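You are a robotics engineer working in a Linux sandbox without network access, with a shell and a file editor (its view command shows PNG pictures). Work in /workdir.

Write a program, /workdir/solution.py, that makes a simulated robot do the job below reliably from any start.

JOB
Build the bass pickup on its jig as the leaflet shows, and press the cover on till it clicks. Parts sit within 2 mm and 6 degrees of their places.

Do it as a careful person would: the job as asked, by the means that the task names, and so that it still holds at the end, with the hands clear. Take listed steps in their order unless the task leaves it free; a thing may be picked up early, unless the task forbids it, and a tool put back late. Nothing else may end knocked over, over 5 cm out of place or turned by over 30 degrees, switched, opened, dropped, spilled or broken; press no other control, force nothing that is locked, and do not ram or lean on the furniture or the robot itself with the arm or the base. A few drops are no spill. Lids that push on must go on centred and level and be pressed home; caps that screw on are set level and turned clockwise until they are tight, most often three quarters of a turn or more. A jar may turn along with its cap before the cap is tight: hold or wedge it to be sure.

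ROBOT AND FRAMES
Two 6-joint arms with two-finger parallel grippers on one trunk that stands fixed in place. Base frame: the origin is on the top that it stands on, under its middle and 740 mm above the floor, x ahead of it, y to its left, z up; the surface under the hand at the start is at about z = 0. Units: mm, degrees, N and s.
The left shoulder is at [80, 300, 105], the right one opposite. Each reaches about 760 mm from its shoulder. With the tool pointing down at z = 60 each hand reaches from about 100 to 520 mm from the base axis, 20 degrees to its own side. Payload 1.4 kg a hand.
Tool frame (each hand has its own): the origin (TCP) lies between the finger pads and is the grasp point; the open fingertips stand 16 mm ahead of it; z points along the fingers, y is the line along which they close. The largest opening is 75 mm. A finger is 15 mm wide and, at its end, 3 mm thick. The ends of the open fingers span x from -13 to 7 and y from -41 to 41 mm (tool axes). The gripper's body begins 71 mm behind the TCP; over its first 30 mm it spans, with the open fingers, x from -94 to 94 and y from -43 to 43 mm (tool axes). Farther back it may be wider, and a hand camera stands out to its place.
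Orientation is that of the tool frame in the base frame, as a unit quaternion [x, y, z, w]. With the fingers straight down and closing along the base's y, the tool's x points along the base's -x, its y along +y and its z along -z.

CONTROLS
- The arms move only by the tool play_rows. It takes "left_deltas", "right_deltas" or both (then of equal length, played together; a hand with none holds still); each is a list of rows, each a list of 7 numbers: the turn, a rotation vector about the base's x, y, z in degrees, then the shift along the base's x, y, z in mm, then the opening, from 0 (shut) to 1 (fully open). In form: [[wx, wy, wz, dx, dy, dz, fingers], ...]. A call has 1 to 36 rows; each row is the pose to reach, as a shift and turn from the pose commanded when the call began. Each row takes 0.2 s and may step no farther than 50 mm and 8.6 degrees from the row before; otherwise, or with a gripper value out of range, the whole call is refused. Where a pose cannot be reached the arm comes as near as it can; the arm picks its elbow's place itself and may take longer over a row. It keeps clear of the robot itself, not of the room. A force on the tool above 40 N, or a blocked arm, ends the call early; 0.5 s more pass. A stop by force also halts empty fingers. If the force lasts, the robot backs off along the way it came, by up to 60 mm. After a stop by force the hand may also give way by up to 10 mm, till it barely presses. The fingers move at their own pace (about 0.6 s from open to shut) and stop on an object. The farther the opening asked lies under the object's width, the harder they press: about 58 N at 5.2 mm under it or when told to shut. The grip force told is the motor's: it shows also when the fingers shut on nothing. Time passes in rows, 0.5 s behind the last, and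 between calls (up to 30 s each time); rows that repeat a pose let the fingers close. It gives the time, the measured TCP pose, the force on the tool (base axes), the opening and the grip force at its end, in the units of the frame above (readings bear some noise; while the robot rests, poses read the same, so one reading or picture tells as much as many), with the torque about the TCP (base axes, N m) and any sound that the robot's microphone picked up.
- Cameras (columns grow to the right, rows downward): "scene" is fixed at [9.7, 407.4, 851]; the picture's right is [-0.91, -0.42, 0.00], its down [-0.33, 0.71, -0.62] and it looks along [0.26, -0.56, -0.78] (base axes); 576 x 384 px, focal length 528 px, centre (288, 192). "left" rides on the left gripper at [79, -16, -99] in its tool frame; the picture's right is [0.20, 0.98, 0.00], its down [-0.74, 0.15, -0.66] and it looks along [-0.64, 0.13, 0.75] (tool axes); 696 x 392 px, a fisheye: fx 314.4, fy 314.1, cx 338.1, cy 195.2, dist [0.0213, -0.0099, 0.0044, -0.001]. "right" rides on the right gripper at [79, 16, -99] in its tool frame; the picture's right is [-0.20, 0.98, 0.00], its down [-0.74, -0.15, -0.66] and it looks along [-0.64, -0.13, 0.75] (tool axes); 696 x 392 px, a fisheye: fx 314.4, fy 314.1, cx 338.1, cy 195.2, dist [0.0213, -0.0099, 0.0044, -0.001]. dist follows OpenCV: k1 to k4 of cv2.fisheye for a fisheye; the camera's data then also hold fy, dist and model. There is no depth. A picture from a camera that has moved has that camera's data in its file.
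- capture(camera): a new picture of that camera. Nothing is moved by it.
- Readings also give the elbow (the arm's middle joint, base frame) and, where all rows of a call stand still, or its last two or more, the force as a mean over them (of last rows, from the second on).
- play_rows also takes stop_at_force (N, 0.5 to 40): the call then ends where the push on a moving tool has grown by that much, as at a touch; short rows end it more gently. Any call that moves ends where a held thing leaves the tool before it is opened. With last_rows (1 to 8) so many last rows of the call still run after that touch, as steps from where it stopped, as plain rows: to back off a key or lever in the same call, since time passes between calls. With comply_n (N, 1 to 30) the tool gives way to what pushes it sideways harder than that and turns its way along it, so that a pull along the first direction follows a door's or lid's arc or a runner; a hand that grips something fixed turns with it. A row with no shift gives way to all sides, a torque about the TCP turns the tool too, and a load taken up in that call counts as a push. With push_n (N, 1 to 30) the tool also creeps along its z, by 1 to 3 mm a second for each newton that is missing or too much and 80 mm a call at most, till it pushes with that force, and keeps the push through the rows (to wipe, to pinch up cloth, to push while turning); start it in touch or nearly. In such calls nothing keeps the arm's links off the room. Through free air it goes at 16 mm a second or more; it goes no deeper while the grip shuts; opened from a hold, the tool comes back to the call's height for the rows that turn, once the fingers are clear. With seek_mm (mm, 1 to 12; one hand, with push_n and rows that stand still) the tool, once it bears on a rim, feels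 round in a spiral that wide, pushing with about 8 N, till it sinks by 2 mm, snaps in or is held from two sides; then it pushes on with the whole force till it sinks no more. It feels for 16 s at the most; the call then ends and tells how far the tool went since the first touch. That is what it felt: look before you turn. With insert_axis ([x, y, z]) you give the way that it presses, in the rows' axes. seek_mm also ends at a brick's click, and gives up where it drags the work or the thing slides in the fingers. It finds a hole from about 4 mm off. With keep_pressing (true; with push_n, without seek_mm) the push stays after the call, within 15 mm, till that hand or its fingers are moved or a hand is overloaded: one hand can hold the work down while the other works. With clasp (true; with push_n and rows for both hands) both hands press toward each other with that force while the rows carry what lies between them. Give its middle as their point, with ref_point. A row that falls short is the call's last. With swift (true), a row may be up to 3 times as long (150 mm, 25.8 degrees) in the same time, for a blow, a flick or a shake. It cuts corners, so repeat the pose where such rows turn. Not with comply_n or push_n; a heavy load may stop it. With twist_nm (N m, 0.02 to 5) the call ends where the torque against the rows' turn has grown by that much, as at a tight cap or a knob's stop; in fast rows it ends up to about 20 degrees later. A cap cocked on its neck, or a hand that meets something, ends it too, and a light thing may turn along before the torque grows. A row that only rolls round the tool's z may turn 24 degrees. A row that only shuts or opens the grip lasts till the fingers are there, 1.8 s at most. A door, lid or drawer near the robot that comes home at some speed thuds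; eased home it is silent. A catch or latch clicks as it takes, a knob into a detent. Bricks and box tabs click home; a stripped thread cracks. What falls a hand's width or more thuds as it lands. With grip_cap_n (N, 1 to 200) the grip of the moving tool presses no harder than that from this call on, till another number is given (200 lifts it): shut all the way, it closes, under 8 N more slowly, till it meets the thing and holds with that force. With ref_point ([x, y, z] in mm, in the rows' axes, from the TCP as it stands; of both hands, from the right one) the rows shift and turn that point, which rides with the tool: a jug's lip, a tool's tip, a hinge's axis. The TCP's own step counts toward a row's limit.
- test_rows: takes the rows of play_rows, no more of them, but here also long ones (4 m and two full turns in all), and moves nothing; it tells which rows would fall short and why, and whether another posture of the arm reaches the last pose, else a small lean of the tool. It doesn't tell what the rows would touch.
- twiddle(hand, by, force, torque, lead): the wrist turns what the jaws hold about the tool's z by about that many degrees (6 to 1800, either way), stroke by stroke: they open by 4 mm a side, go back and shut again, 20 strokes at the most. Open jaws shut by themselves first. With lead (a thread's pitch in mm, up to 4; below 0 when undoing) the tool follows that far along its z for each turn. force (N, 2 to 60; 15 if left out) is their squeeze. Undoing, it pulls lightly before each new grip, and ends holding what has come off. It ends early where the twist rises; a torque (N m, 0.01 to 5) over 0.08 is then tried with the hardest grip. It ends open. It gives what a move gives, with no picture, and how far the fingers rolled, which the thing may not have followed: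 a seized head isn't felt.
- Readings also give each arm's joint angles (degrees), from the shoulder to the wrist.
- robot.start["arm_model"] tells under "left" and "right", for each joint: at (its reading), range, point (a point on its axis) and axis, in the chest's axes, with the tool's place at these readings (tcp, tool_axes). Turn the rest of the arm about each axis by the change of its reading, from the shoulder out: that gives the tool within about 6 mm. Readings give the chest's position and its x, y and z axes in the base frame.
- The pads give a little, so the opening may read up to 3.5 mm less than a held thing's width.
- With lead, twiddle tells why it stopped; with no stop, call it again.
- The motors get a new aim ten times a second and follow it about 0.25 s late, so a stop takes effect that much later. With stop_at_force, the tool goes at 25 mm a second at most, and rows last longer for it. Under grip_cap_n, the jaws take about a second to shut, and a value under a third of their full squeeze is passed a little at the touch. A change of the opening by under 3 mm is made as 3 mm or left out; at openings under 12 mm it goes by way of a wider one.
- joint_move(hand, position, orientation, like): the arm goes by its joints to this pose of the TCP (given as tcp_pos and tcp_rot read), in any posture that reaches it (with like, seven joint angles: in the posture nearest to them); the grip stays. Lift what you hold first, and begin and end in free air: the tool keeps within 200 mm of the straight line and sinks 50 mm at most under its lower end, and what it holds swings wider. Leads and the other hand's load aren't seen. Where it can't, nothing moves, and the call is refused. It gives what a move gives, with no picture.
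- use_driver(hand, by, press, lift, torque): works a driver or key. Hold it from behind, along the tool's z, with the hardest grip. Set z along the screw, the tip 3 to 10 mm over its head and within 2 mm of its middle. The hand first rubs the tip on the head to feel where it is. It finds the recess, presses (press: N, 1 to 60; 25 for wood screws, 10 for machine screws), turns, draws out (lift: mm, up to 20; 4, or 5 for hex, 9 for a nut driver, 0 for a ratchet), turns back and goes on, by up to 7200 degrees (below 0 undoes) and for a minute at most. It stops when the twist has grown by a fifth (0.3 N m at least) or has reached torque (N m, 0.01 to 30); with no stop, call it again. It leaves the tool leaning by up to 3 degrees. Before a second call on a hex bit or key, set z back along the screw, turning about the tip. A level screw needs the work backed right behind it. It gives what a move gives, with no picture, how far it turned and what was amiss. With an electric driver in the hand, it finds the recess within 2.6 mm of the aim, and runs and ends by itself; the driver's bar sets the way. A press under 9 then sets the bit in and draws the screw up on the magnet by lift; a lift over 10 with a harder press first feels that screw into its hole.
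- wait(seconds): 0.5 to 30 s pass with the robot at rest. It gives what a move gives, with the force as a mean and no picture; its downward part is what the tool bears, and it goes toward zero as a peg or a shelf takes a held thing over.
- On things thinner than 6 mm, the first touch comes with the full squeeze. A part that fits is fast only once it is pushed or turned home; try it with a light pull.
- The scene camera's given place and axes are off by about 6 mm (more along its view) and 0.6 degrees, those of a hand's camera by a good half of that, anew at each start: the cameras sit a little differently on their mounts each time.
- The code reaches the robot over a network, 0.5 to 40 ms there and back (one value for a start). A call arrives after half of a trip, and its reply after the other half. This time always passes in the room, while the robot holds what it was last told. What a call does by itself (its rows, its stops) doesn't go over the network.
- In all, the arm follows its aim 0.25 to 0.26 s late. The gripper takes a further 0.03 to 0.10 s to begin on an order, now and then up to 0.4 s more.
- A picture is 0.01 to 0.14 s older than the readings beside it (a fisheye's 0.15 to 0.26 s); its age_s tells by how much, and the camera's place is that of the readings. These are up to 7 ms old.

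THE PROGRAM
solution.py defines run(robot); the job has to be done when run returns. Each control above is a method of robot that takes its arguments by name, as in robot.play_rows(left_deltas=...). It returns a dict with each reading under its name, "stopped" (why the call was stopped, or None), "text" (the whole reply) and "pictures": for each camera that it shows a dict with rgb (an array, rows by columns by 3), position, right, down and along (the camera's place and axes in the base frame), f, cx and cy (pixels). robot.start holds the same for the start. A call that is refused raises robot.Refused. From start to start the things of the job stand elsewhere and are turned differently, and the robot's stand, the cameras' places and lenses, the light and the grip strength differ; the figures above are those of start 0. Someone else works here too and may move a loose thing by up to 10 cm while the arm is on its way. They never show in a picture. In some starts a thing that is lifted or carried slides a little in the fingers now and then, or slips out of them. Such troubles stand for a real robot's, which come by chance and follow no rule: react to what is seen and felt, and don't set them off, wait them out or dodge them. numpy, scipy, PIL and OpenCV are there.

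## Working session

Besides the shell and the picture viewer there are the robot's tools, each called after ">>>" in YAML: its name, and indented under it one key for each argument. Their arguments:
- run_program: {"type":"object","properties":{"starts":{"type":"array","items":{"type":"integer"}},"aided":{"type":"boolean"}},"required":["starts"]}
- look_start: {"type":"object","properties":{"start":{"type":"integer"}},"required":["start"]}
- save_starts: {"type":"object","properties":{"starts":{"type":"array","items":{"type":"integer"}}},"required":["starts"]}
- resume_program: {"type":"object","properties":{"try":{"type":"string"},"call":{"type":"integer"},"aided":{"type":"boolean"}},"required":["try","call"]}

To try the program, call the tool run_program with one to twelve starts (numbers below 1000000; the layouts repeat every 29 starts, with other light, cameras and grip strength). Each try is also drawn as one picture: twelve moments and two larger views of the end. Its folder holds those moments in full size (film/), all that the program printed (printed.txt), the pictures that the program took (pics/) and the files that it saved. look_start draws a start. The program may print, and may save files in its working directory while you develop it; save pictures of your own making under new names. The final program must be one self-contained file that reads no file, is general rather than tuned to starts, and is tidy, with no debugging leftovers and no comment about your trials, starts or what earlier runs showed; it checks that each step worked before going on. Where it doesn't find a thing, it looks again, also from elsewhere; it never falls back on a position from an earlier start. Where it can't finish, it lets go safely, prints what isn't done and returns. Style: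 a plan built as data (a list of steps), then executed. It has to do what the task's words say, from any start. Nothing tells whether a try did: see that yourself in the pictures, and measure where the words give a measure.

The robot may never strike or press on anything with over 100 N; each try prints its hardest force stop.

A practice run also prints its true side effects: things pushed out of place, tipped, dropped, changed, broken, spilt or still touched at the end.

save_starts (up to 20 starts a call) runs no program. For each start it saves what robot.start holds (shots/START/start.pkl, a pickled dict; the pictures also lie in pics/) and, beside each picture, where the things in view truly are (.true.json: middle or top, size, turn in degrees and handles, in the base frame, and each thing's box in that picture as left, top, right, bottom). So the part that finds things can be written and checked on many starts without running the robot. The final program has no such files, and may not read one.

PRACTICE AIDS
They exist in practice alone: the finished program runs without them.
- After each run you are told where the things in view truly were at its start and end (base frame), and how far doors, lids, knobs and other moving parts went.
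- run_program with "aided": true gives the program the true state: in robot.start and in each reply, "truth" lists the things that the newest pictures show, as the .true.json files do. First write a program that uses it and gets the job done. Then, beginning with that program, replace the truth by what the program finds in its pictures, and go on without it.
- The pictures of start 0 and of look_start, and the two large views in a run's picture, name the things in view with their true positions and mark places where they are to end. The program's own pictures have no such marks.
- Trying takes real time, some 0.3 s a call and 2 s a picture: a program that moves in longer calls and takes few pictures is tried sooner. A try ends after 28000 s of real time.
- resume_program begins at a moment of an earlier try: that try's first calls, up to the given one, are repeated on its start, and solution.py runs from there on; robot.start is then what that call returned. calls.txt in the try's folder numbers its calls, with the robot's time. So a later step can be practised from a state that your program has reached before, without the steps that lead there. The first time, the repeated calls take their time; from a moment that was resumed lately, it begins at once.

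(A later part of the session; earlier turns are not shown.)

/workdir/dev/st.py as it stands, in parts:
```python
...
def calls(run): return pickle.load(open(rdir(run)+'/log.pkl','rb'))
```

```bash
cd /workdir; cat dev/rep.py; cat dev/sh.py; cat dev/st.py; ls runs/* | tail -30
```

```text
# rep.py run [starts]: a few lines a try
import sys,glob,re
for d in sorted(glob.glob(f'/workdir/runs/{int(sys.argv[1]):03d}_start*')):
    if len(sys.argv)>2 and d.split('start')[1] not in sys.argv[2:]: continue
    out=''; short=0
    for l in open(d+'/dev.txt'):
        w=l.split(); n,k=w[0],w[1]
        if k=='STEP': out+=f' [{n}]' if w[2] in('1','2','6','14') else ''
        elif k=='TAKE':
            m=re.search(r'TAKE (\w+).*\] t(\d+) (\w)\w+ r(\d+)',l); out+=f' {m[1][:2]}{m[3].upper()}{m[4]}'+(f't{m[2]}' if int(m[2])>3 else '')
        elif k=='PUT' and '[' in l: out+='~'
        elif k=='LANDED': out+=' {'+re.sub(r'[ ()\[\]]|\.0','',l.split('[',1)[1].strip()).replace('found',' f')+'}'
        elif k=='SEATED': out+='+'
        elif k=='SHORT': short+=1; out+='' if out.endswith('^') else '^'
        elif k=='PRINT' and 'purpose' in l: out+=f' !{n}'
        elif k=='PRINT' and 'Trying' in l: out+=f' <{n} '+re.sub(r'the |\(stopped in row \d+ \(\w+ hand\): ','',l.split('again: ')[1].strip())[:44]+'>'
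        elif k=='HEARD' and w[2]!='None': out+=f' {w[2]}@'+str(max(map(float,re.findall(r'float64\(([\d.]+)',l))))
        elif k=='PRINT': out+=' DONE' if 'clicked' in l else ' STOPPED'
        elif k=='END': out+=f' {n}c {w[2]}s'
    print(d[14:],out if len(out)<1500 else out[:1350]+' ... '+out[-120:])
import gzip,pickle,sys,cv2,glob,numpy as np
# sh.py run[_start] cols scale box|- n n n   (drawn views v###.png, box in units of the 696x392 picture)
run=sys.argv[1].split('_'); d=glob.glob(f'/workdir/runs/{int(run[0]):03d}_start{run[1] if len(run)>1 else "*"}')[0]
cols,sc=int(sys.argv[2]),float(sys.argv[3]); box=None if sys.argv[4]=='-' else list(map(int,sys.argv[4].split(',')))
ims=[]
for n in sys.argv[5:]:
    if n[0]=='r': im=np.ascontiguousarray(pickle.load(gzip.open(f'{d}/s{int(n[1:]):03d}.pkl'))['pic']['rgb'][...,::-1]).astype(np.uint8); im=cv2.resize(im[::-1,::-1] if im.shape[1]==696 else im,(1392,784),interpolation=cv2.INTER_CUBIC)
    else: im=cv2.imread(f'{d}/v{int(n):03d}.jpg')
    if box: x,y,w,h=[2*b for b in box]; im=im[y:y+h,x:x+w]
    im=cv2.resize(im,None,fx=sc/2,fy=sc/2,interpolation=cv2.INTER_AREA if sc<2 else cv2.INTER_CUBIC); cv2.putText(im,n,(im.shape[1]-45,15),0,.5,(0,255,255),1); ims.append(im)
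while len(ims)%cols: ims.append(ims[0]*0)
cv2.imwrite('/workdir/tmp/a.png',np.vstack([np.hstack(ims[i:i+cols]) for i in range(0,len(ims),cols)]))
import sys,gzip,io,glob; sys.path.insert(0,'/workdir/dev')
from hook import *
def rdir(run):
    run=str(run).split('_'); return glob.glob(f'/workdir/runs/{int(run[0]):03d}_start{run[1] if len(run)>1 else "*"}')[0]
def state(run,n):
    """the builder as it was before the look at call n, and that shot"""
    s=pickle.load(gzip.open(f'{rdir(run)}/s{n:03d}.pkl')); u=U(io.BytesIO(s['state'])); u.robot=None
    b=Builder.__new__(Builder); b.__dict__.update(u.load()); s['hand']=next(h for h in b.hands if h.side==s['side'])
    b.bench.__dict__.setdefault('mistakes',[]); b.bench.__dict__.setdefault('lost',[]); g=b.bench.ground; g.__dict__.setdefault('wall',0*g.depth); b.planner.__dict__.setdefault('setbacks',[]); [(h.__dict__.setdefault('ground',g),h.__dict__.setdefault('astray',False)) for h in b.hands]
    for t in b.bench.things: t.seen=None
    class R:
        def capture(self,camera): return {'pictures':{camera:s['pic']}}
    b.robot=R(); return b,s
def calls(run): return pickle.load(open(rdir(run)+'/log.pkl','rb'))
v388.jpg
v399.jpg
v402.jpg
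v405.jpg
v410.jpg
v422.jpg
v426.jpg
v435.jpg
v440.jpg
v443.jpg
v448.jpg
v459.jpg
v463.jpg
v474.jpg
v477.jpg
v481.jpg
v498.jpg
v501.jpg
v505.jpg
v516.jpg
v519.jpg
v522.jpg
v526.jpg
v540.jpg
v544.jpg
v553.jpg
v556.jpg
v559.jpg
v563.jpg
v579.jpg
```

```bash
cd /workdir; python3 dev/rep.py 29 46 40 37 30 28; awk '$1>=205 && $1<=250' runs/029_start46/dev.txt | cut -c1-260; ls runs/029_start46 | grep -v '^[vscr][0-9]'
```

```text
029_start28  [38] [38] baL418t6+ baL336 <99 bar can't be set down as it is held.>~ baR376+ coR303+ coR217+ [231] poR334+ poR459+ poR284+ poR386+ poR354+ poR478+ poR172+ poR433+ [550] coR388+ snap@13.4 DONE 610c 841s
029_start30  [38] [38] baR185t9+ baR440+ coR361+ coR155+ [186] poR223+ poR217+ poR320+ poR286+ poR449+ poR446+ poR189 <437 fingers have missed pole piece.> poR272+ poR324+ [519] coL288+ snap@11.2 DONE 571c 775s
029_start37  [36] poL189~ [75] baL215t16+ baL277+ coL377+ coL219 <203 coil isn't where it was.> coL314+ [255] poL300+ poL165+ poL144+ poL185+ poL149^ <418 fingers don't get round pole piece.> poL149+ poL286+ poL209+ poL389+ [619] coL319+ snap@13.3 DONE 674c 879s
029_start40  [36] [36] baL179+ baL311~ baL298+ coL426+ coR452+ [229] poL384+ poL226+ poL371+ poL406+ poL238+ poL178+ poL259+ poR486t91 <534 pole piece isn't where it was.> poL327t90~ poL305t90~ poL555t90 <641 pole piece isn't where it was.> poL277+ [683] coL401+ snap@18.0 DONE 739c 927s
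029_start46  [36] [36] baL267+ baL199+ coL219+ coL351+ [187] poL155+ poL73 <224 left arm stopped arm was blocked (arm near r> poL73^+ poL383+ poL275+ poL198+ poL397+ poL449+ poL175t91~ poL303+ [540] coL276+ snap@14.4 DONE 590c 841s
205   look l 0.5s ba84 st100 ra100 co100 co100 ji93 *po93 po85 po98 co100 po98 po65
208   lower [0 0] 0.3,-0.3,26.0/2 -0.1,-1.0,24.1/2 F 0.1
209   look l 0.6s ba97 st97 ra100 co99 co100 ji89 *po93 po84 po98 co100 po96 po86
217   lower [0 0] 0.7,-0.1,19.4/0 0.5,-0.2,19.4/0 0.4,-0.5,17.0/-0 0.2,-0.5,15.6/2 -0.1,-0.7,12.9/2 0.0,-0.7,8.8/2 -0.0,-0.8,5.5/2 -0.1,-0.9,4.8/5 F 4.2
221   look l 0.6s ba97 po96 st94 ra100 co99 co100 ji91 po83 po98 co100 po74
221   SEATED True 0.91 [-0.   0.   0.8 -0.  -0.   0. ] [([243.0, 172.0, 34.0], -24.0, 0)]
221 STEP 7 fit ('pole piece 2',) t258.5
223 TAKE pole piece [126. 271.  11.] t0 left r73 grip [ 7.  3. 31.] [-6. 30. 22.] 22.5
224   HEARD None STOP stopped in row 10 (left hand): the arm was blocked (arm near the robot's body); the commanded pose is now the measured one [np.float64(0.5), np.float64(0.8)]
224 PRINT Trying again: the left arm stopped (stopped in row 10 (left hand): the arm was blocked (arm near the robot's body); the commanded pose is now the measured one).
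224 RECOVER t262.7
225   TEST 3 row 1, 2, 3 (row 1: the arm would meet the robot's body; short by 16.0 mm and 18.0 degrees
226   TEST 3 row 1, 2, 3 (row 1: the arm would meet the robot's body; short by 14.0 mm and 15.0 degrees
227   TEST 3 row 1, 2, 3 (row 1: the arm would meet the robot's body; short by 8.0 mm and 7.0 degrees; 
228   TEST 3 row 2, 3 (row 2: the arm would meet the robot's body; short by 31.0 mm and 21.0 degrees; n
229   TEST 3 row 1, 2, 3 (row 1: the arm would meet the robot's body; short by 13.0 mm and 16.0 degrees
230   TEST 3 row 1, 2, 3 (row 1: the arm would meet the robot's body; short by 17.0 mm and 22.0 degrees
234   look l 0.7s ba89 st100 ra100 co100 ji95 co100 po75 po80
235   TEST 3 row 1, 2, 3 (row 1: the arm would meet the robot's body; short by 3.0 mm and 3.0 degrees; 
236   TEST 3 row 1, 2, 3 (row 1: the arm would meet the robot's body; short by 5.0 mm and 13.0 degrees;
237   TEST 3 row 1, 2, 3 (row 1: the arm would meet the robot's body; short by 7.0 mm and 8.0 degrees; 
238   TEST 4 row 2, 3, 4 (row 2: the arm would meet the robot's body; short by 13.0 mm and 35.0 degrees
240 TAKE pole piece [126. 271.  11.] t0 left r73 grip [ 7.  3. 31.] [-6. 30. 22.] 22.5
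241   SHORT row 5 (row 5: the arm would meet the robot's body; short by 6.0 mm and 7.0 degrees)
242   SHORT row 1 (row 1: the arm would meet the robot's body; short by 4.0 mm and 5.0 degrees)
243   SHORT row 2 (row 2: the arm would meet the robot's body; short by 10.0 mm and 7.0 degrees)
244   look l 0.4s ba89 st100 ra100 co100 ji92 co100 po68 po69
250   look l 0.5s ba94 st100 co100 ji96 co100 po100
calls.txt
dev.txt
film
film.png
log.pkl
pics
printed.txt
solution.py
```

```bash
cd /workdir; cat > tmp/l.py <<'E'
import sys; sys.path.insert(0,'dev')
from st import *
L=calls('29_46')
np.set_printoptions(precision=1,suppress=True,linewidth=200)
for n in (222,223,224,241):
    name,kw,r=L[n-1]; print(n,name); print(np.array(kw['left_deltas'])[:,:6].round(0).tolist()); print(r['text'][:900])
E
python3 tmp/l.py; cat src/40_filter.py | sed -n 1,200p
```

```text
222 test_rows
[[3.0, 9.0, 10.0, -31.0, 28.0, -7.0], [5.0, 22.0, 28.0, -78.0, 71.0, -14.0], [5.0, 32.0, 44.0, -109.0, 100.0, -48.0], [5.0, 32.0, 44.0, -109.0, 100.0, -51.0]]
every row is in reach
223 test_rows
[[9.0, 4.0, -19.0, -1.0, 4.0, 12.0], [28.0, 16.0, -57.0, -2.0, 12.0, -17.0], [28.0, 16.0, -57.0, -2.0, 12.0, -20.0]]
every row is in reach
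224 play_rows
[[0.0, 0.0, -0.0, 0.0, -0.0, 4.0], [1.0, 4.0, 5.0, -16.0, 14.0, 4.0], [2.0, 8.0, 10.0, -31.0, 28.0, 4.0], [2.0, 12.0, 16.0, -47.0, 43.0, 4.0], [3.0, 16.0, 22.0, -63.0, 57.0, 4.0], [3.0, 20.0, 28.0, -78.0, 72.0, 4.0], [3.0, 22.0, 32.0, -86.0, 79.0, 4.0], [3.0, 25.0, 35.0, -94.0, 86.0, 4.0], [3.0, 27.0, 40.0, -102.0, 93.0, 4.0], [3.0, 29.0, 44.0, -110.0, 100.0, 5.0], [5.0, 32.0, 44.0, -109.0, 100.0, -13.0], [5.0, 32.0, 44.0, -109.0, 100.0, -13.0]]
time: 262.7
left_tcp_pos: [146.2, 258.3, 84.5]
left_tcp_rot: [-0.068, 0.976, -0.039, -0.205]
left_ft_force: [-0.2, 0.1, -0.4]
left_torque: [0.02, -0.01, -0.01]
left_grip_width: 47.2
left_gripper_force: 0.0
left_joint angles: [5.8, -8.2, 0.0, 130.5, 80.5, 81.8, 12.0]
left_elbow: [42.0, 302.1, 365.9]
right_tcp_pos: [176.3, -448.5, 121.7]
right_tcp_rot: [0.402, 0.915, -0.019, -0.006]
right_ft_force: [-0.5, 0.3, 0.6]
right_torque: [-0.01, -0.01, -0.04]
right_grip_width: 75.0
right_gripper_force: 0.1
right_joint angles: [-49.4, -9.0, 0.0, 113.5, 75.1, 92.3, -2.0]
right_elbow: [46.0, -284.0, 365.8]
left joints allow a turn about the tool's z of: [20.0, -60.0]
chest position: [0.0, 0.2, 105.0]
chest axes: [[1.0, 0.0, 0.0], [0.0, 1.0, 0.0], [0.0, 0.0, 1.0]]
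stops so far: 1
stopped in row 10 (left hand): the arm was blocked (arm near the robot's body); the commanded pose is now the measured one
241 play_rows
[[-0.0, 0.0, -0.0, -0.0, -0.0, 1.0], [-2.0, 4.0, -1.0, -4.0, -2.0, -1.0], [-4.0, 8.0, -2.0, -8.0, -3.0, -2.0], [-6.0, 13.0, -3.0, -12.0, -4.0, -3.0], [-7.0, 17.0, -4.0, -15.0, -5.0, -4.0], [-9.0, 21.0, -5.0, -19.0, -7.0, -6.0], [-10.0, 25.0, -6.0, -23.0, -8.0, -7.0], [-9.0, 29.0, -5.0, -22.0, -8.0, -25.0], [-9.0, 29.0, -5.0, -22.0, -8.0, -25.0]]
time: 275.1
left_tcp_pos: [145.3, 274.7, 88.1]
left_tcp_rot: [-0.166, 0.981, -0.024, -0.099]
left_ft_force: [-2.4, -0.9, -0.8]
left_torque: [0.08, -0.01, 0.04]
left_grip_width: 50.0
left_gripper_force: 0.1
left_joint angles: [-0.8, -22.1, 0.0, 133.8, 79.1, 85.6, 18.0]
left_elbow: [-18.7, 299.1, 350.2]
left hand out of reach, approached as far as the arm can: row 5 (row 5: the arm would meet the robot's body; short by 6.0 mm and 7.0 degrees)
right_tcp_pos: [176.3, -448.5, 121.8]
right_tcp_rot: [0.402, 0.915, -0.019, -0.006]
right_ft_force: [-0.2, 0.5, -0.8]
right_torque: [0.0, -0.02, 0.0]
right_grip_width: 75.0
right_gripper_force: 0.0
right_joint angles: [-49.4, -9.0, 0.0, 113.5, 75.1, 92.3, -2.1]
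right_elbow: [46.0, -284.0, 365.8]
left joints allow a turn about the tool's z of: [20.0, 0.0]
chest position: [0.0, 0.2, 105.0]
chest axes: [[1.0, 0.0, 0.0], [0.0, 1.0, 0.0], [0.0, 0.0, 1.0]]



# ---------------------------------------------------------------- what is known, and how well

class Filter:
    """One Gaussian over the errors of all its members. A member has a slot in it and takes corrections by shift()."""

    def __init__(self):
        self.cov, self.members = np.zeros((0, 0)), []

    def join(self, member, cov):
        member.slot = np.arange(len(cov)) + len(self.cov)
        self.cov = block_diag(self.cov, cov)
        self.members.append(member)

    def leave(self, member):
        self.members.remove(member)
        self.cov = np.delete(np.delete(self.cov, member.slot, 0), member.slot, 1)
        for other in self.members:
            other.slot = other.slot - len(member.slot) * (other.slot[0] > member.slot[0])

    def select(self, slot):
        return np.eye(len(self.cov))[slot]

    def of(self, G):
        return G @ self.cov @ G.T

    def change(self, slot, G, noise):
        """The errors in the slot become G times all errors, plus noise."""
        self.cov[slot] = G @ self.cov
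        self.cov[:, slot] = self.cov @ G.T
        self.cov[np.ix_(slot, slot)] += noise

    def loosen(self, slot, noise):
        self.change(slot, self.select(slot), noise)

    def learn(self, G, cov, outcome, information):
        """G times the errors had this covariance; a measurement with this information has put it at the outcome."""
        cross = self.cov @ G.T
        correction = cross @ np.linalg.solve(cov, outcome)
        self.cov -= cross @ information @ np.linalg.solve(np.eye(len(cov)) + cov @ information, cross.T)
        self.cov = (self.cov + self.cov.T) / 2
        for member in self.members:
            member.shift(correction[member.slot])

    def measure(self, G, value, noise):
        cov = self.of(G)
        self.learn(G, cov, cov @ np.linalg.solve(cov + noise, value), np.linalg.inv(noise))


class Chain:
    """The six joints of an arm as the robot describes them; angles in radians."""
    JOINTS = [0, 1, 3, 4, 5, 6]
    MARGINS = np.array([(5, -5), (5, -5), (24, -5), (5, -5), (5, -5), (7, -7)]) * DEG

    def __init__(self, start, side):
        model = start["arm_model"][side]
        chest = pose(np.transpose(start["chest axes"]), start["chest position"])
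        self.at, self.limits = (np.array(model[key])[self.JOINTS] * DEG for key in ("at", "range"))
        self.limits += self.MARGINS
        self.points = apply(chest, np.array(model["point"])[self.JOINTS])
        self.axes = unit(np.array(model["axis"])[self.JOINTS] @ chest[:3, :3].T)
        self.tool = chest @ pose(Rotation.from_matrix(np.transpose(model["tool_axes"])).as_matrix(), model["tcp"])
        self.foot = self.points[0] * (1, 1, 0)

    def forward(self, q):
        """The tool's pose, the joints' twists as columns, and the joints' places."""
        R, t, axes, points = np.eye(3), np.zeros(3), [], []
        for axis, point, angle in zip(self.axes, self.points, q - self.at):
            axes.append(R @ axis)
            points.append(R @ point + t)
            R = R @ rot(axis * angle)
            t = points[-1] - R @ point
        return pose(R, t) @ self.tool, np.c_[axes, np.cross(points, axes)].T, np.array(points)

    def bearing(self, point):
        return np.arctan2(*(point - self.foot)[1::-1]) / DEG

    def solve(self, T, guess=None):
        """Joint angles for a pose, or None."""
        q = guess
        if q is None:
            q, swing = self.at.copy(), self.bearing(T[:3, 3]) - self.bearing(self.tool[:3, 3])
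            q[0] += swing * DEG * np.sign(self.axes[0, 2])
            roll = heading(T @ inv(self.tool)) - swing
            q[5] += ((roll + 180) % 360 - 180) * DEG * np.sign(self.axes[5, 2])
        scale = np.array([200, 200, 200, 1, 1, 1])
        for _ in range(25):
            now, twists, _ = self.forward(q)
            back = inv(now)
            error = twist_of(back @ T) * scale
            if np.linalg.norm(error) < .02:
                return q
            J = scale[:, None] * (adjoint(back) @ twists)
            change = np.linalg.solve(J.T @ J + 10 * np.eye(6), J.T @ error)
            q = q + change * min(1, .4 / np.abs(change).max())
        return None

    def allows(self, q):
        return q is not None and (q > self.limits[:, 0]).all() and (q < self.limits[:, 1]).all()


class ArmModel:
    """Where an arm's tool and camera truly are, given its readings."""
    STAND, ZERO, SAG, PLAY, HERE, MOUNT = (slice(6 * i, 6 * i + 6) for i in range(6))

    def __init__(self, start, side, known):
        self.side, self.known, self.chain = side, known, Chain(start, side)
        self.errors = np.zeros(36)
        self.errors[self.SAG] = np.array([0, .06, .05, .6, .6, 0]) * DEG    # per N m
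        self.errors[self.PLAY] = np.array([.1, .02, .02, .03, .06, .03]) * DEG
        self.unexplained = spread(.1, .35)
        known.join(self, block_diag(spread(.7, 9), np.diag((np.array([1, 1, 1, 2.5, 2.5, 2]) * DEG) ** 2),
                                    np.diag((np.array([.01, .06, .15, .3, .5, .01]) * DEG) ** 2),
                                    np.eye(6) * (.025 * DEG) ** 2, self.unexplained, spread(.45, 3.5)))
        self.q, self.slack, self.read, self.mounts = None, np.zeros(6), None, []
        self.note(start)

    def shift(self, correction):
        self.errors += correction

    def note(self, reply):
        """Takes in the readings of a reply."""
        self.width = reply[self.side + "_grip_width"]
        self.force = np.array(reply[self.side + "_ft_force"])
        read = pose(Rotation.from_quat(reply[self.side + "_tcp_rot"]).as_matrix(), reply[self.side + "_tcp_pos"])
        if self.read is not None and np.allclose(read, self.read):
            return
        told = np.array(reply[self.side + "_joint angles"])[Chain.JOINTS] * DEG
        q = self.chain.solve(read, told)
        if q is None or np.abs(q - told).max() > 4 * DEG:
            q = told
        if self.read is not None:
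            self.slack = np.clip(self.slack + (q - self.q) / np.maximum(self.errors[self.PLAY], .03 * DEG), -1, 1)
            kept = np.exp(-.02 - np.linalg.norm(twist_of(inv(self.read) @ read) * (200, 200, 200, 1, 1, 1)) / 100)
            slot = self.slot[self.HERE]
            self.errors[self.HERE] *= kept
            self.known.change(slot, kept * self.known.select(slot), (1 - kept ** 2) * self.unexplained)
        self.read, self.q = read, q

    def torques(self, q):
        """Gravity's torque on each joint, from rough masses at the elbow, the wrist and the hand."""
        tool, twists, points = self.chain.forward(q)
        total = np.zeros(6)
        for at, kg, joints in ((points[2], .9, 2), (points[3], .7, 3), (points[4], .4, 4),
                               (apply(tool, -100 * UP), .8, 6)):
            total[:joints] += (np.r_[np.cross(at, -UP), -UP] @ twists)[:joints] * kg * .00981
        return total

    def correction(self, q, slack):
        """What turns the read pose at these joint angles into the true one."""
        e, foot = self.errors, pose(p=self.chain.foot)
        bent = q + e[self.ZERO] + e[self.SAG] * self.torques(q) - e[self.PLAY] * slack
        return foot @ step_of(e[self.STAND]) @ inv(foot) @ self.chain.forward(bent)[0] @ inv(self.chain.forward(q)[0])

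    @property
    def tool(self):
        return self.correction(self.q, self.slack) @ self.read @ step_of(self.errors[self.HERE])

    @property
    def mount(self):
        nominal = self.mounts[0] @ step_of(np.mean([twist_of(inv(self.mounts[0]) @ m) for m in self.mounts], 0))
        return nominal @ step_of(self.errors[self.MOUNT])

    @property
    def camera(self):
        return self.tool @ self.mount

    def reading_for(self, T, guess=None):
        """The reading and its joint angles, or None for these, when the tool truly is at T."""
        T = T @ inv(step_of(self.errors[self.HERE]))
        read = inv(self.correction(self.q, 0)) @ T
        for _ in range(3):
            guess = self.chain.solve(read, guess)
            if guess is None:
                break
            read = inv(self.correction(guess, self.slack)) @ T
        return read, guess

    def tool_errors(self):
        """The tool's twist in its own frame as a linear function of the filter's errors."""
        into = adjoint(inv(self.tool))
        joints = into @ self.chain.forward(self.q)[1]
        G = np.hstack([into @ adjoint(pose(p=self.chain.foot)), joints, joints * self.torques(self.q),
                       -joints * self.slack, np.eye(6), np.zeros((6, 6))])
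        return G @ self.known.select(self.slot)

    def mount_errors(self):
        return self.known.select(self.slot[self.MOUNT])
```

View /workdir/runs/029_start46/film.png

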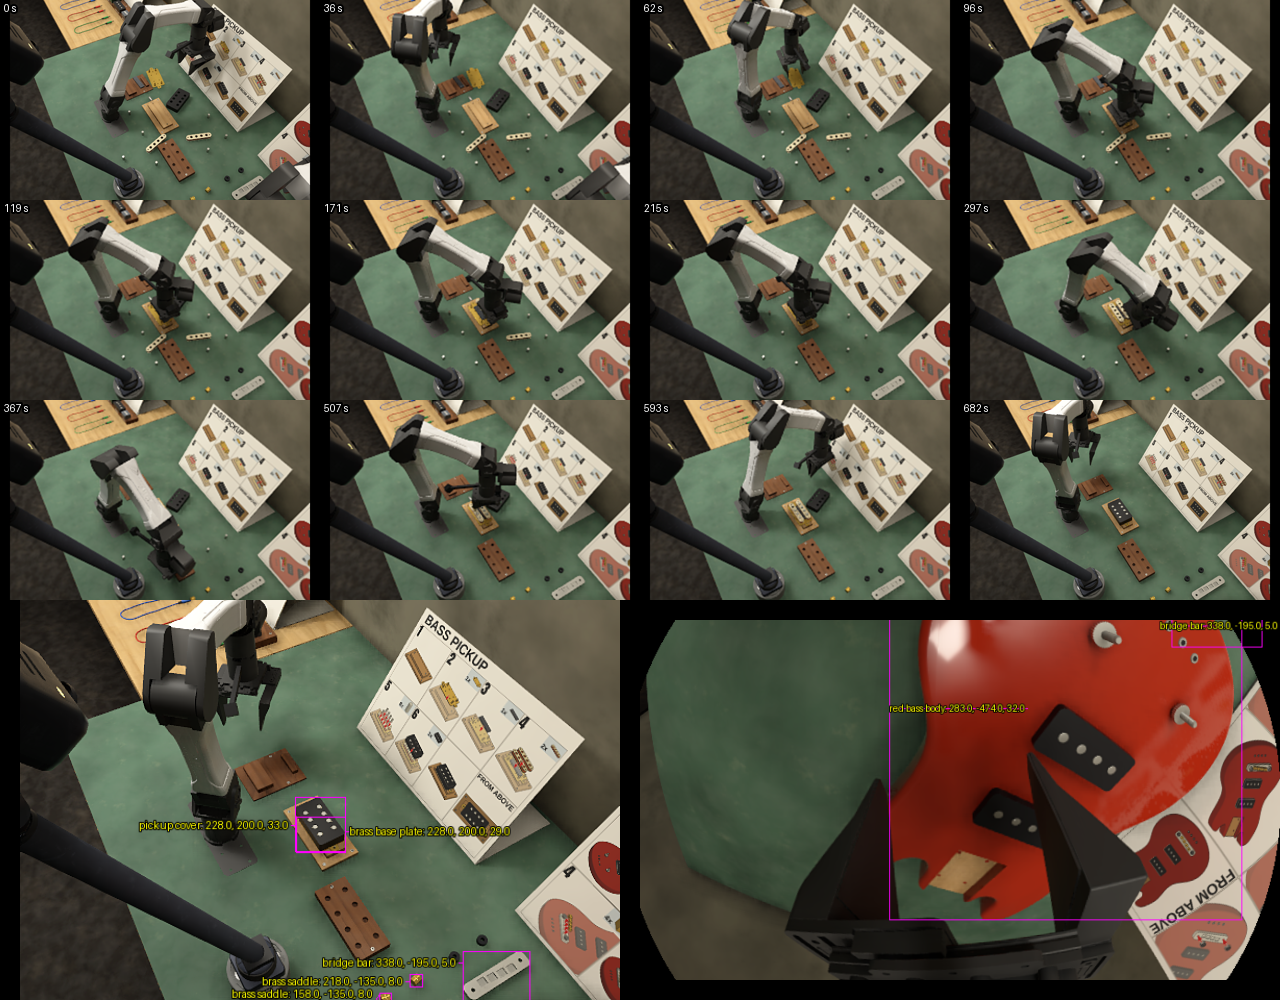

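```bash
cd /workdir; cat src/20_shapes.py src/30_pictures.py
```

```text
# ---------------------------------------------------------------- shapes: origin under the middle, x along the length

# What is known of an edge: nothing, or its inside is lighter, darker, redder, yellower or of another hue.
ANY, LIGHT, DARK, WARM, YELLOW, HUE = range(6)
CORNERS = [(i, j) for i in (-1, 1) for j in (-1, 1)]


def rounded(lx, ly, r, n, centre=(0, 0)):
    """Points and normals round a rectangle with round corners; n counts them per long side, short side and corner."""
    points, normals = [], []
    for k, signs in enumerate(((1, 1), (-1, 1), (-1, -1), (1, -1))):
        c = np.array([lx / 2 - r, ly / 2 - r]) * signs
        for a in (k + (np.arange(n[2]) + .5) / max(n[2], 1)) * np.pi / 2:
            normals.append([np.cos(a), np.sin(a)])
            points.append(c + r * np.array(normals[-1]))
        out = np.array([np.cos((k + 1) * np.pi / 2), np.sin((k + 1) * np.pi / 2)])
        end = c * ((-1, 1) if k % 2 == 0 else (1, -1))
        for t in (np.arange(n[k % 2]) + .5) / max(n[k % 2], 1):
            points.append(c + t * (end - c) + r * out)
            normals.append(out)
    return np.array(points) + centre, np.array(normals)


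class Shape:
    """The edges that a thing shows, the solids that it fills and some points of its plain surface."""

    def __init__(self, size=(0, 0, 0), two_faced=False):
        self.size, self.two_faced = np.array(size, float), two_faced
        self.edges = np.zeros((0, 12))    # point, direction, outward direction, kind, facing, weight
        self.flanks = np.zeros((0, 6))    # of upright cylinders: x, y, z, radius, kind, weight
        self.solids, self.skin = [], np.zeros((0, 3))

    def add(self, points, along, out, kind, facing=0, weight=1.):
        """Facing is 1 for edges that count only on the camera's side, -1 on the far side, 2 if seen from above."""
        rest = [np.broadcast_to(v, points.shape) for v in (along, out, (kind, facing, weight))]
        self.edges = np.vstack([self.edges, np.hstack([points, *rest])])

    def level(self, points, normals, z, kind, facing=0, weight=1.):
        out = np.c_[normals, np.zeros(len(points))]
        self.add(np.c_[points, np.full(len(points), z)], np.cross(UP, out), out, kind, facing, weight)

    def block(self, lx, ly, r, z0, z1, n, near, far, foot=None, centre=(0, 0), keep=None):
        points, normals = rounded(lx, ly, r, n, centre)
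        if keep:
            points, normals = points[keep(*points.T)], normals[keep(*points.T)]
        for z, kind, facing, weight in ((z1, near, 1, 1), (z1, far, -1, 1), (z0, foot, 1, .5)):
            if kind is not None:
                self.level(points, normals, z, kind, facing, weight)
        self.solids.append(prism(lx, ly, r, z0, z1, centre))

    def ring(self, x, y, z, r, kind, n=3, weight=1.):
        self.level(*rounded(2 * r, 2 * r, r, (0, 0, n), (x, y)), z, kind, 2 * self.two_faced, weight)

    def flank(self, x, y, r, z0, z1, kind, n, weight=1.):
        rows = [(x, y, z, r, kind, weight) for z in z0 + (np.arange(n) + .5) / n * (z1 - z0)]
        self.flanks = np.vstack([self.flanks, rows])

    def pin(self, x, y, r, z0, z1):
        self.flank(x, y, r, z0, z1, ANY, 3, .5)
        self.solids.append(prism(2 * r, 2 * r, r, z0, z1, (x, y)))

    def paint(self, xs, ys, z):
        self.skin = np.vstack([self.skin, list(itertools.product(xs, ys, [z]))])

    def outline(self, eye):
        """The rows of edges as seen from the eye, and which of them count from there."""
        if self.two_faced and eye[2] < self.size[2] / 2:
            rows, counts = self.outline(eye * (1, 1, -1) + UP * self.size[2])
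            rows[:, 2:9:3] = (self.size[2], 0, 0) - rows[:, 2:9:3]
            return rows, counts
        sight, facing = unit(eye - self.edges[:, :3]), self.edges[:, 10]
        side = np.sum(sight * self.edges[:, 6:9], 1)
        counts = np.select([facing == 2, facing == 1], [sight[:, 2] > .35, side > .12], facing * side >= 0)
        f = np.repeat(self.flanks, 2, 0)
        d = eye[:2] - f[:, :2]
        far = np.linalg.norm(d, axis=1)
        a = np.arctan2(d[:, 1], d[:, 0]) + (-1) ** np.arange(len(f)) * np.arccos(np.minimum(f[:, 3] / far, 1))
        out = np.c_[np.cos(a), np.sin(a), 0 * a]
        sides = np.c_[f[:, :3] + out * f[:, 3:4], 0 * out + UP, out, f[:, 4], 0 * a, f[:, 5]]
        return np.vstack([self.edges, sides]), np.r_[counts, far > 5 * f[:, 3]]


def jig_shape(lx=159.2, ly=79.1, h=8.6, pad_x=127.1, pad_y=40.9, top=19.3, screw_x=71, screw_y=31):
    s = Shape((lx, ly, top))
    s.block(lx, ly, 0, 0, h, (28, 14, 0), LIGHT, WARM)
    s.block(pad_x, pad_y, 0, h, top, (22, 8, 0), LIGHT, None, DARK)
    for i, j in CORNERS:
        s.ring(i * screw_x, j * screw_y, h, 3.3, ANY, 2, .5)
    for i in (-1, 1):
        s.pin(i * 56.5, 0, 1.9, top, 26)
    s.paint(np.linspace(-60, 60, 7), (-32, 32), h)
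    s.paint(np.linspace(-45, 45, 5), (-10, 10), top)
    return s


def rack_shape(lx=149.7, ly=63.6, h=16):
    s = Shape((lx, ly, h))
    s.block(lx, ly, 0, 0, h, (24, 10, 0), LIGHT, WARM)
    for x, y in itertools.product((-51, -17, 17, 51), (-18, 18)):
        s.ring(x, y, h, 5.35, DARK, 2)
    s.paint((-68, -34, 0, 34, 68), (-22, -9, 9, 22), h)
    return s


def stand_shape(lx=124.5, ly=99.5, h=4.9, block_x=-27.5, block_lx=35.4, block_ly=75.5, top=16.9):
    s = Shape((lx, ly, h))
    s.block(lx, ly, 0, 0, h, (20, 16, 0), LIGHT, WARM)
    s.block(block_lx, block_ly, 0, h, top, (6, 12, 0), LIGHT, None, DARK, (block_x, 0))
    s.solids.append(prism(12.5, 57, 0, h, 15, (47.5, 0)))
    for i in (-1, 1):
        s.ring(23, i * 43, h, 3.3, ANY, 2)
    s.paint((-54, 0, 15, 30), (-30, -10, 10, 30), h)
    s.paint((-36, -20), (-25, 0, 25), top)
    return s


def plate_shape(lx=101.8, ly=55.5, r=5.3, h=2.3, ears=127.9, ear_y=15.8, hole_x=56.5, post_x=40.9, post_y=15, seat=9.2):
    s = Shape((ears, ly, h))
    s.block(lx, ly, r, 0, h, (26, 14, 3), LIGHT, YELLOW, keep=lambda x, y: abs(y) > 10)
    s.block(ears, ear_y, 6, 0, h, (40, 1, 3), LIGHT, YELLOW, keep=lambda x, y: abs(x) > 53)
    for i in (-1, 1):
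        s.ring(i * hole_x, 0, h, 2.2, DARK, 2)
    for i, j in CORNERS:
        s.block(7.5, 7.5, 3.75, h, seat, (0, 0, 3), LIGHT, None, DARK, (i * post_x, j * post_y))
        s.flank(i * post_x, j * post_y, 3.75, h, seat, DARK, 2, .5)
        s.pin(i * post_x, j * post_y, 1.9, seat, 18)
    s.paint(np.linspace(-30, 30, 5), (-22, -5, 5, 22), h)
    s.paint((-48, 48), (-22, -6, 6, 22), h)
    return s


def bar_shape(fallen=False, lx=69.8, ly=18.7, h=6):
    s = Shape((lx, ly, h), fallen)
    s.block(lx, ly, 0, 0, h, (22, 7, 0), *((ANY, ANY, ANY) if fallen else (LIGHT, ANY, DARK)))
    s.paint(np.linspace(-30, 30, 7), (-5, 0, 5), h / 2 if fallen else h)
    return s


def coil_shape(fallen=False, lx=94.9, ly=19, h=12, inner=9.5, outer=28.5, r=4.95, end=41, end_r=2.1):
    s = Shape((lx, ly, h), fallen)
    s.block(lx, ly, ly / 2, 0, h, (20, 0, 4), *((ANY, ANY, ANY) if fallen else (LIGHT, LIGHT)))
    for i in (-1, 1):
        s.ring(i * inner, 0, h, r, DARK)
        s.ring(i * outer, 0, h, r, DARK)
        s.ring(i * end, 0, h, end_r, DARK, 2)
    s.paint((-36, -19, 0, 19, 36), (-4, 0, 4), h / 2 if fallen else h)
    return s


def pole_shape(r=4.75, h=22.1, rim=4.05, bevel=.6):
    s = Shape((2 * r, 2 * r, h))
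    for radius, z, facing, weight in ((rim, h, 0, 1.15), (r, bevel, 1, .5)):
        s.level(*rounded(2 * radius, 2 * radius, radius, (0, 0, 4)), z, HUE, facing, weight)
    s.solids.append(prism(2 * r, 2 * r, r, 0, h))
    s.flank(0, 0, r, 1, h - 1, HUE, 7, .7)
    s.paint((-1.3, 1.3), (-1.3, 1.3), h - 2)
    return s


def cover_shape(lx=101.9, ly=55.4, r=5.4, h=21.7, inner=9.5, outer=28.5, row=15, hole=5.4):
    s = Shape((lx, ly, h))
    s.block(lx, ly, r, 0, h, (24, 12, 3), ANY, DARK, DARK)
    for x, y in itertools.product((-outer, -inner, inner, outer), (-row, row)):
        s.ring(x, y, h, hole, ANY, 2, .7)
    s.paint((-43, -19, 0, 19, 43), (-22, -4, 4, 22), h)
    return s


def fingers_shape(width):
    """The outline of the open fingers as their camera sees it, in the tool frame."""
    s = Shape()
    for side in (-1, 1):
        for a, b, out, n in (((-8.2, 0, 13.5), (-57, 2.5, -45), (0, -1, 0), 14),
                             ((7, 0, 16), (-8.2, 0, 13.5), (0, -1, 1), 4),
                             ((7.4, 2.9, 16), (7.6, 7.7, -11.9), (0, 1, 0), 8),
                             ((7.6, 7.7, -11.9), (7.8, 23.5, -50), (0, 1, 0), 12)):
            a, b = (np.add(p, (0, width / 2, 0)) * (1, side, 1) for p in (a, b))
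            s.add(np.linspace(a, b, n + 4)[2:-2], unit(b - a), unit(out) * (1, side, 1), DARK)
    return s


OPEN = 75.
TIP = 16 * UP    # of the fingers, in the tool frame
FINGER_SECTIONS = ((16, -7, 3), (-12, -33, 7.7), (-38, -57, 18.5), (-50, -90, 23.5), (-72, -90, 23.5))    # z, heel, thickness
FINGER = [np.array([(x, y, z) for z, heel, thick in pair for x in (heel, 7.6) for y in (0, thick)], float)
          for pair in itertools.pairwise(FINGER_SECTIONS)]
PALM = np.array(list(itertools.product((-90, 15), (-43, 43), (-105, -68))), float)
CAMERA = apply(pose(rot((0, -40 * DEG, 0)), (87, 0, -109)), list(itertools.product((-16, 16), (-33, 33), (-16, 16))))
FINGER_SOLIDS, PALM_SOLID = [hull(c) for c in FINGER], hull(PALM)


def hand_solids(width):
    """Fingers and palm in the tool frame."""
    return [s for side in (-1, 1)
            for s in moved(FINGER_SOLIDS, pose(np.diag([1., side, 1.]), (0, side * width / 2, 0)))] + [PALM_SOLID]


def hand_points(width):
    """Points all over the hand and its camera in the tool frame."""
    def filled(corners, *counts):
        grid = corners.reshape(2, 2, 2, 3)
        for axis, n in enumerate(counts):
            grid = np.linspace(grid.take(0, axis), grid.take(1, axis), n, axis=axis)
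        return grid.reshape(-1, 3)
    finger = np.vstack([filled(c, n, 6, 2) for c, n in zip(FINGER, (8, 4, 3, 2))]) + (0, width / 2, 0)
    return np.vstack([finger, finger * (1, -1, 1), filled(PALM, 5, 5, 2), filled(CAMERA, 3, 4, 3)])


# ---------------------------------------------------------------- pictures

MAT, PINE, WALNUT, BRASS, CREAM, BLACK, SLATE, STEEL, OTHER, GLARE = range(10)
BROWN = (PINE, WALNUT, OTHER)
CUES = np.array([(.33, .33, .33), (-.33, -.33, -.33), (1, -1, 0), (0, .68, -1)])    # from LIGHT to YELLOW


class View:
    """A picture of a hand camera, in linear light and scaled so that the green mat has the colour (1, 1, 1)."""

    def __init__(self, picture):
        light = (np.asarray(picture["rgb"], np.float32) / 255) ** 2
        r, g, b = cv2.split(cv2.blur(light, (5, 5)))
        green = (g > 1.2 * r) & (g > 1.1 * b) & (g > .02)
        self.clipped = cv2.blur(light[..., 0], (3, 3)) > .93
        light /= np.median(light[green], 0) if green.mean() > .01 else np.float32([.13, .19, .12])
        self.light = light
        self.size = np.array(light.shape[1::-1])
        self.focal = np.array([picture["f"], picture["fy"]])
        self.centre = np.array([picture["cx"], picture["cy"]]) - .5
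        self.dist = np.array(picture["dist"])
        axes = np.transpose([picture["right"], picture["down"], picture["along"]])
        self.given = pose(Rotation.from_matrix(axes).as_matrix(), picture["position"])
        self.slopes = {}
        r, g, b = cv2.split(np.log(cv2.GaussianBlur(light, (0, 0), .8) + .02))
        red, blue = r - g, b - g
        self.colours = np.select(
            [(red < .17) & (np.abs(blue) < .25) & (g > -1.8), (red > .5) & (blue < -.8), red > 1.6,
             (red > 1.08) & (blue < -.15), (red > .7) & (blue < -.15), self.clipped, (g < -1.15) & (blue > .05),
             (blue > red - .08) & (blue > .25), (g > .3) & (red > .4) & (blue < red - .38), red < .7],
            [MAT, BRASS, OTHER, WALNUT, PINE, GLARE, BLACK, SLATE, CREAM, STEEL], OTHER).astype(np.uint8)

    def bend(self, angle):
        s, k = angle * angle, self.dist
        return 1 + s * (k[0] + s * (k[1] + s * (k[2] + s * k[3])))

    def pixels(self, points):
        """Pixels of points that are given in the camera's frame."""
        r = np.hypot(points[..., 0], points[..., 1]) + 1e-9
        angle = np.minimum(np.arctan2(r, points[..., 2]), 1.5)
        return points[..., :2] * (angle * self.bend(angle) / r)[..., None] * self.focal + self.centre

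    def rays(self, uv):
        m = (np.asarray(uv, float) - self.centre) / self.focal
        angle = r = np.linalg.norm(m, axis=-1, keepdims=True) + 1e-9
        for _ in range(4):
            angle = r / self.bend(angle)
        return np.concatenate([m / r * np.sin(angle), np.cos(angle)], -1)

    def inside(self, uv):
        in_lens = np.linalg.norm((uv - self.centre) / self.focal, axis=-1) < 1.06
        return in_lens & (uv > 5).all(-1) & (uv < self.size - 6).all(-1)

    def index(self, uv):
        return tuple(np.clip(uv.round(), 0, self.size - 1).astype(int).T[::-1])

    def colour_at(self, uv):
        return self.colours[self.index(uv)]

    def slope(self, blur):
        """Gradients of brightness and of redness."""
        if blur not in self.slopes:
            rgb = self.light + .03
            both = np.dstack([30 * np.log(rgb.mean(2)), 39 * np.log(rgb[..., 0] / rgb[..., 1])])
            both = cv2.GaussianBlur(both, (0, 0), blur) * np.float32(np.hypot(blur, .9) * .31)
            self.slopes[blur] = np.dstack([cv2.Sobel(both, -1, 1, 0), cv2.Sobel(both, -1, 0, 1)])
        return self.slopes[blur]

    def edges_near(self, uv, normals, kinds, reach):
        """The offset along each normal to the best edge within reach, and that edge's strength."""
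        s = np.arange(-int(2 * reach) - 5, int(2 * reach) + 6) / 2
        profile = 0
        for aside in (-.7, .7):
            at = (uv + aside * normals[:, ::-1] * (1, -1))[:, None] + s[:, None] * normals[:, None]
            profile = profile + cv2.remap(self.light, at.astype(np.float32), None, cv2.INTER_CUBIC) / 2
        x = np.arange(-4, 5) / 2
        kernel = x * np.exp(-x * x)
        windows = np.lib.stride_tricks.sliding_window_view(profile, 9, axis=1)
        rise = windows @ (kernel / (kernel @ x))
        colour = np.maximum(windows.mean(3), 0) + .03
        level, plain = colour.mean(2), np.sqrt((rise ** 2).mean(2))
        hue = np.hypot(.38 * plain, .7 * level * np.ptp(rise / colour, axis=2))
        response = np.choose(kinds[:, None], [plain, *np.moveaxis(-rise @ CUES.T, 2, 0), hue])
        before, at, after, s = response[:, :-2], response[:, 1:-1], response[:, 2:], s[5:-5]
        strength = np.where((at >= before) & (at > after), 50 * np.maximum(at, 0) / np.sqrt(level[:, 1:-1]), 0)
        best = np.arange(len(uv)), np.argmax(np.sqrt(strength) * np.exp(-.7 * (s / reach) ** 2), 1)
        bow = np.minimum(before[best] - 2 * at[best] + after[best], -1e-6)
        return s[best[1]] + np.clip((before[best] - after[best]) / bow / 4, -.5, .5), strength[best]


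class Fit:
    """A shape at a pose C in the camera's frame, to be drawn onto the edges in the picture."""

    def __init__(self, view, shape, C, blockers=()):
        self.view, self.shape, self.blockers = view, shape, blockers
        self.share, self.information = 0., np.zeros((6, 6))
        self.set(C)

    def in_sight(self, points, own=()):
        eye = inv(self.C)[:3, 3]
        seen = self.view.inside(self.view.pixels(apply(self.C, points)))
        seen[seen] = ~hidden(points[seen], eye, own, -.15)
        ahead = apply(self.C, points[seen] + 3 * unit(eye - points[seen]))
        seen[seen] = ~hidden(ahead, np.zeros(3), self.blockers, .8)
        return seen

    def set(self, C):
        self.C = C
        rows, counts = self.shape.outline(inv(C)[:3, 3])
        rows = rows[counts]
        seen = self.in_sight(rows[:, :3], self.shape.solids)
        self.exposed = seen.sum() / max(len(rows), 1)
        self.points, self.along, self.out = np.split(rows[seen, :9], 3, axis=1)
        self.kinds, self.weights = rows[seen, 9].astype(int), rows[seen, 11]

    def image(self):
        """Pixels of the edge points, their outward normals, and how a twist of the shape moves them along these."""
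        def pixels(shift):
            return self.view.pixels(apply(self.C, self.points + .05 * shift))
        uv = pixels(0)
        normals = unit(pixels(self.along) - uv)[:, ::-1] * (1, -1)
        normals *= np.where(np.sum(normals * (pixels(self.out) - uv), 1) < 0, -1, 1)[:, None]
        g = np.stack([np.sum((pixels(axis) - uv) * normals, 1) / .05 for axis in np.eye(3)], 1)
        return uv, normals, np.c_[np.cross(self.points, g), g]

    def search(self, cov):
        """Looks through the poses that the covariance allows, from coarse to fine."""
        dice = np.random.default_rng(0)
        while len(self.points) >= 8:
            _, normals, J = self.image()
            doubt = np.sqrt(np.mean(np.sum(J @ cov * J, 1)))
            if doubt < 1.3:
                return
            twists = dice.standard_normal((int(np.clip(150 * doubt, 300, 1500)), 6)) @ np.linalg.cholesky(cov).T * 1.3
            twists[0] = 0
            some = np.linspace(0, len(J) - 1, min(90, len(J))).astype(int)
            points = self.points[some] @ Rotation.from_rotvec(twists[:, :3]).as_matrix().transpose(0, 2, 1)
            uv = self.view.pixels(apply(self.C, points + twists[:, None, 3:]).astype(np.float32))
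            g = cv2.remap(self.view.slope(1.2 if doubt < 3 else 2 if doubt < 7 else 3.5),
                          uv.astype(np.float32), None, cv2.INTER_LINEAR)
            nu, nv = normals[some].T
            light, warm = g[..., 0] * nu + g[..., 2] * nv, g[..., 1] * nu + g[..., 3] * nv
            plain = light ** 2 + warm ** 2
            match = np.choose(self.kinds[some], [plain, np.minimum(light, 0) ** 2, np.maximum(light, 0) ** 2,
                                                 2 * np.minimum(warm, 0) ** 2, plain, plain + warm ** 2])
            score = match / ((g * g).sum(2) + 100) @ self.weights[some]
            self.set(self.C @ step_of(twists[score.argmax()]))
            cov = cov / 4

    def refine(self, expected, cov, reaches=(3, 2, 1.5, 1.5)):
        """Weighs the edges against the expected pose. A seventh unknown is how far bright areas bleed."""
        prior = np.linalg.inv(block_diag(cov, .25 ** 2))
        for reach in reaches:
            if len(self.points) < 8:
                return
            uv, normals, J = self.image()
            glaring = (self.kinds == YELLOW) & self.view.clipped[self.view.index(uv - 3 * normals)]
            kinds = np.where(glaring, LIGHT, self.kinds)
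            J = np.c_[J, np.take([0, 1, -1, 1, 0, 0], kinds)]
            offset, strength = self.view.edges_near(uv, normals, kinds, reach)
            so_far, x = np.r_[twist_of(inv(expected) @ self.C), 0], np.zeros(7)
            for _ in range(5):
                misfit = offset - J @ x
                w = self.weights * strength ** 2 / (strength ** 2 + 9) / (1 + (misfit / (.3 * reach)) ** 2) / .45 ** 2
                H = J.T * w @ J
                x = np.linalg.solve(H + prior, J.T @ (w * offset) - prior @ so_far)
            self.C = self.C @ step_of(x)
        self.good = (np.abs(misfit) < np.where(self.kinds == HUE, 1.3, .8)) & (strength > 1.5)
        self.share = self.weights @ self.good / self.weights.sum()
        self.information = H[:6, :6] - np.outer(H[:6, 6], H[:6, 6]) / (H[6, 6] + prior[6, 6])

    def run(self, cov):
        expected = self.C
        self.search(cov)
        self.refine(expected, cov)
        twist = twist_of(inv(expected) @ self.C)
        self.share *= twist @ np.linalg.solve(cov, twist) < 40
        return self

    def scour(self, cov):
        """Like run, for a very vague pose: the best of the fits from a grid of starts."""
        variances, axes = np.linalg.eigh(cov[3:, 3:])
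        ways = cov[:, 3:] @ axes[:, 1:] / np.sqrt(variances[1:])
        starts = (self.C @ step_of(ways @ start) for start in itertools.product((0, -1, 1, -2.2, 2.2), repeat=2))
        fits = (Fit(self.view, self.shape, C, self.blockers).run(cov / 2.5) for C in starts)
        best = max(fits, key=lambda fit: (fit.share - .6) * fit.weights.sum())
        best.refine(self.C, cov, (1.5,))
        return best

    def coloured(self, colours, unseen):
        """The share of the plain surface in sight that has one of these colours."""
        skin = self.shape.skin[self.in_sight(self.shape.skin)]
        if not len(skin):
            return unseen
        return np.isin(self.view.colour_at(self.view.pixels(apply(self.C, skin))), colours).mean()

    def covers(self, rays):
        """Which of these rays of the camera meet the shape."""
        return hidden(900 * rays, np.zeros(3), moved(self.shape.solids, self.C), 1)
```

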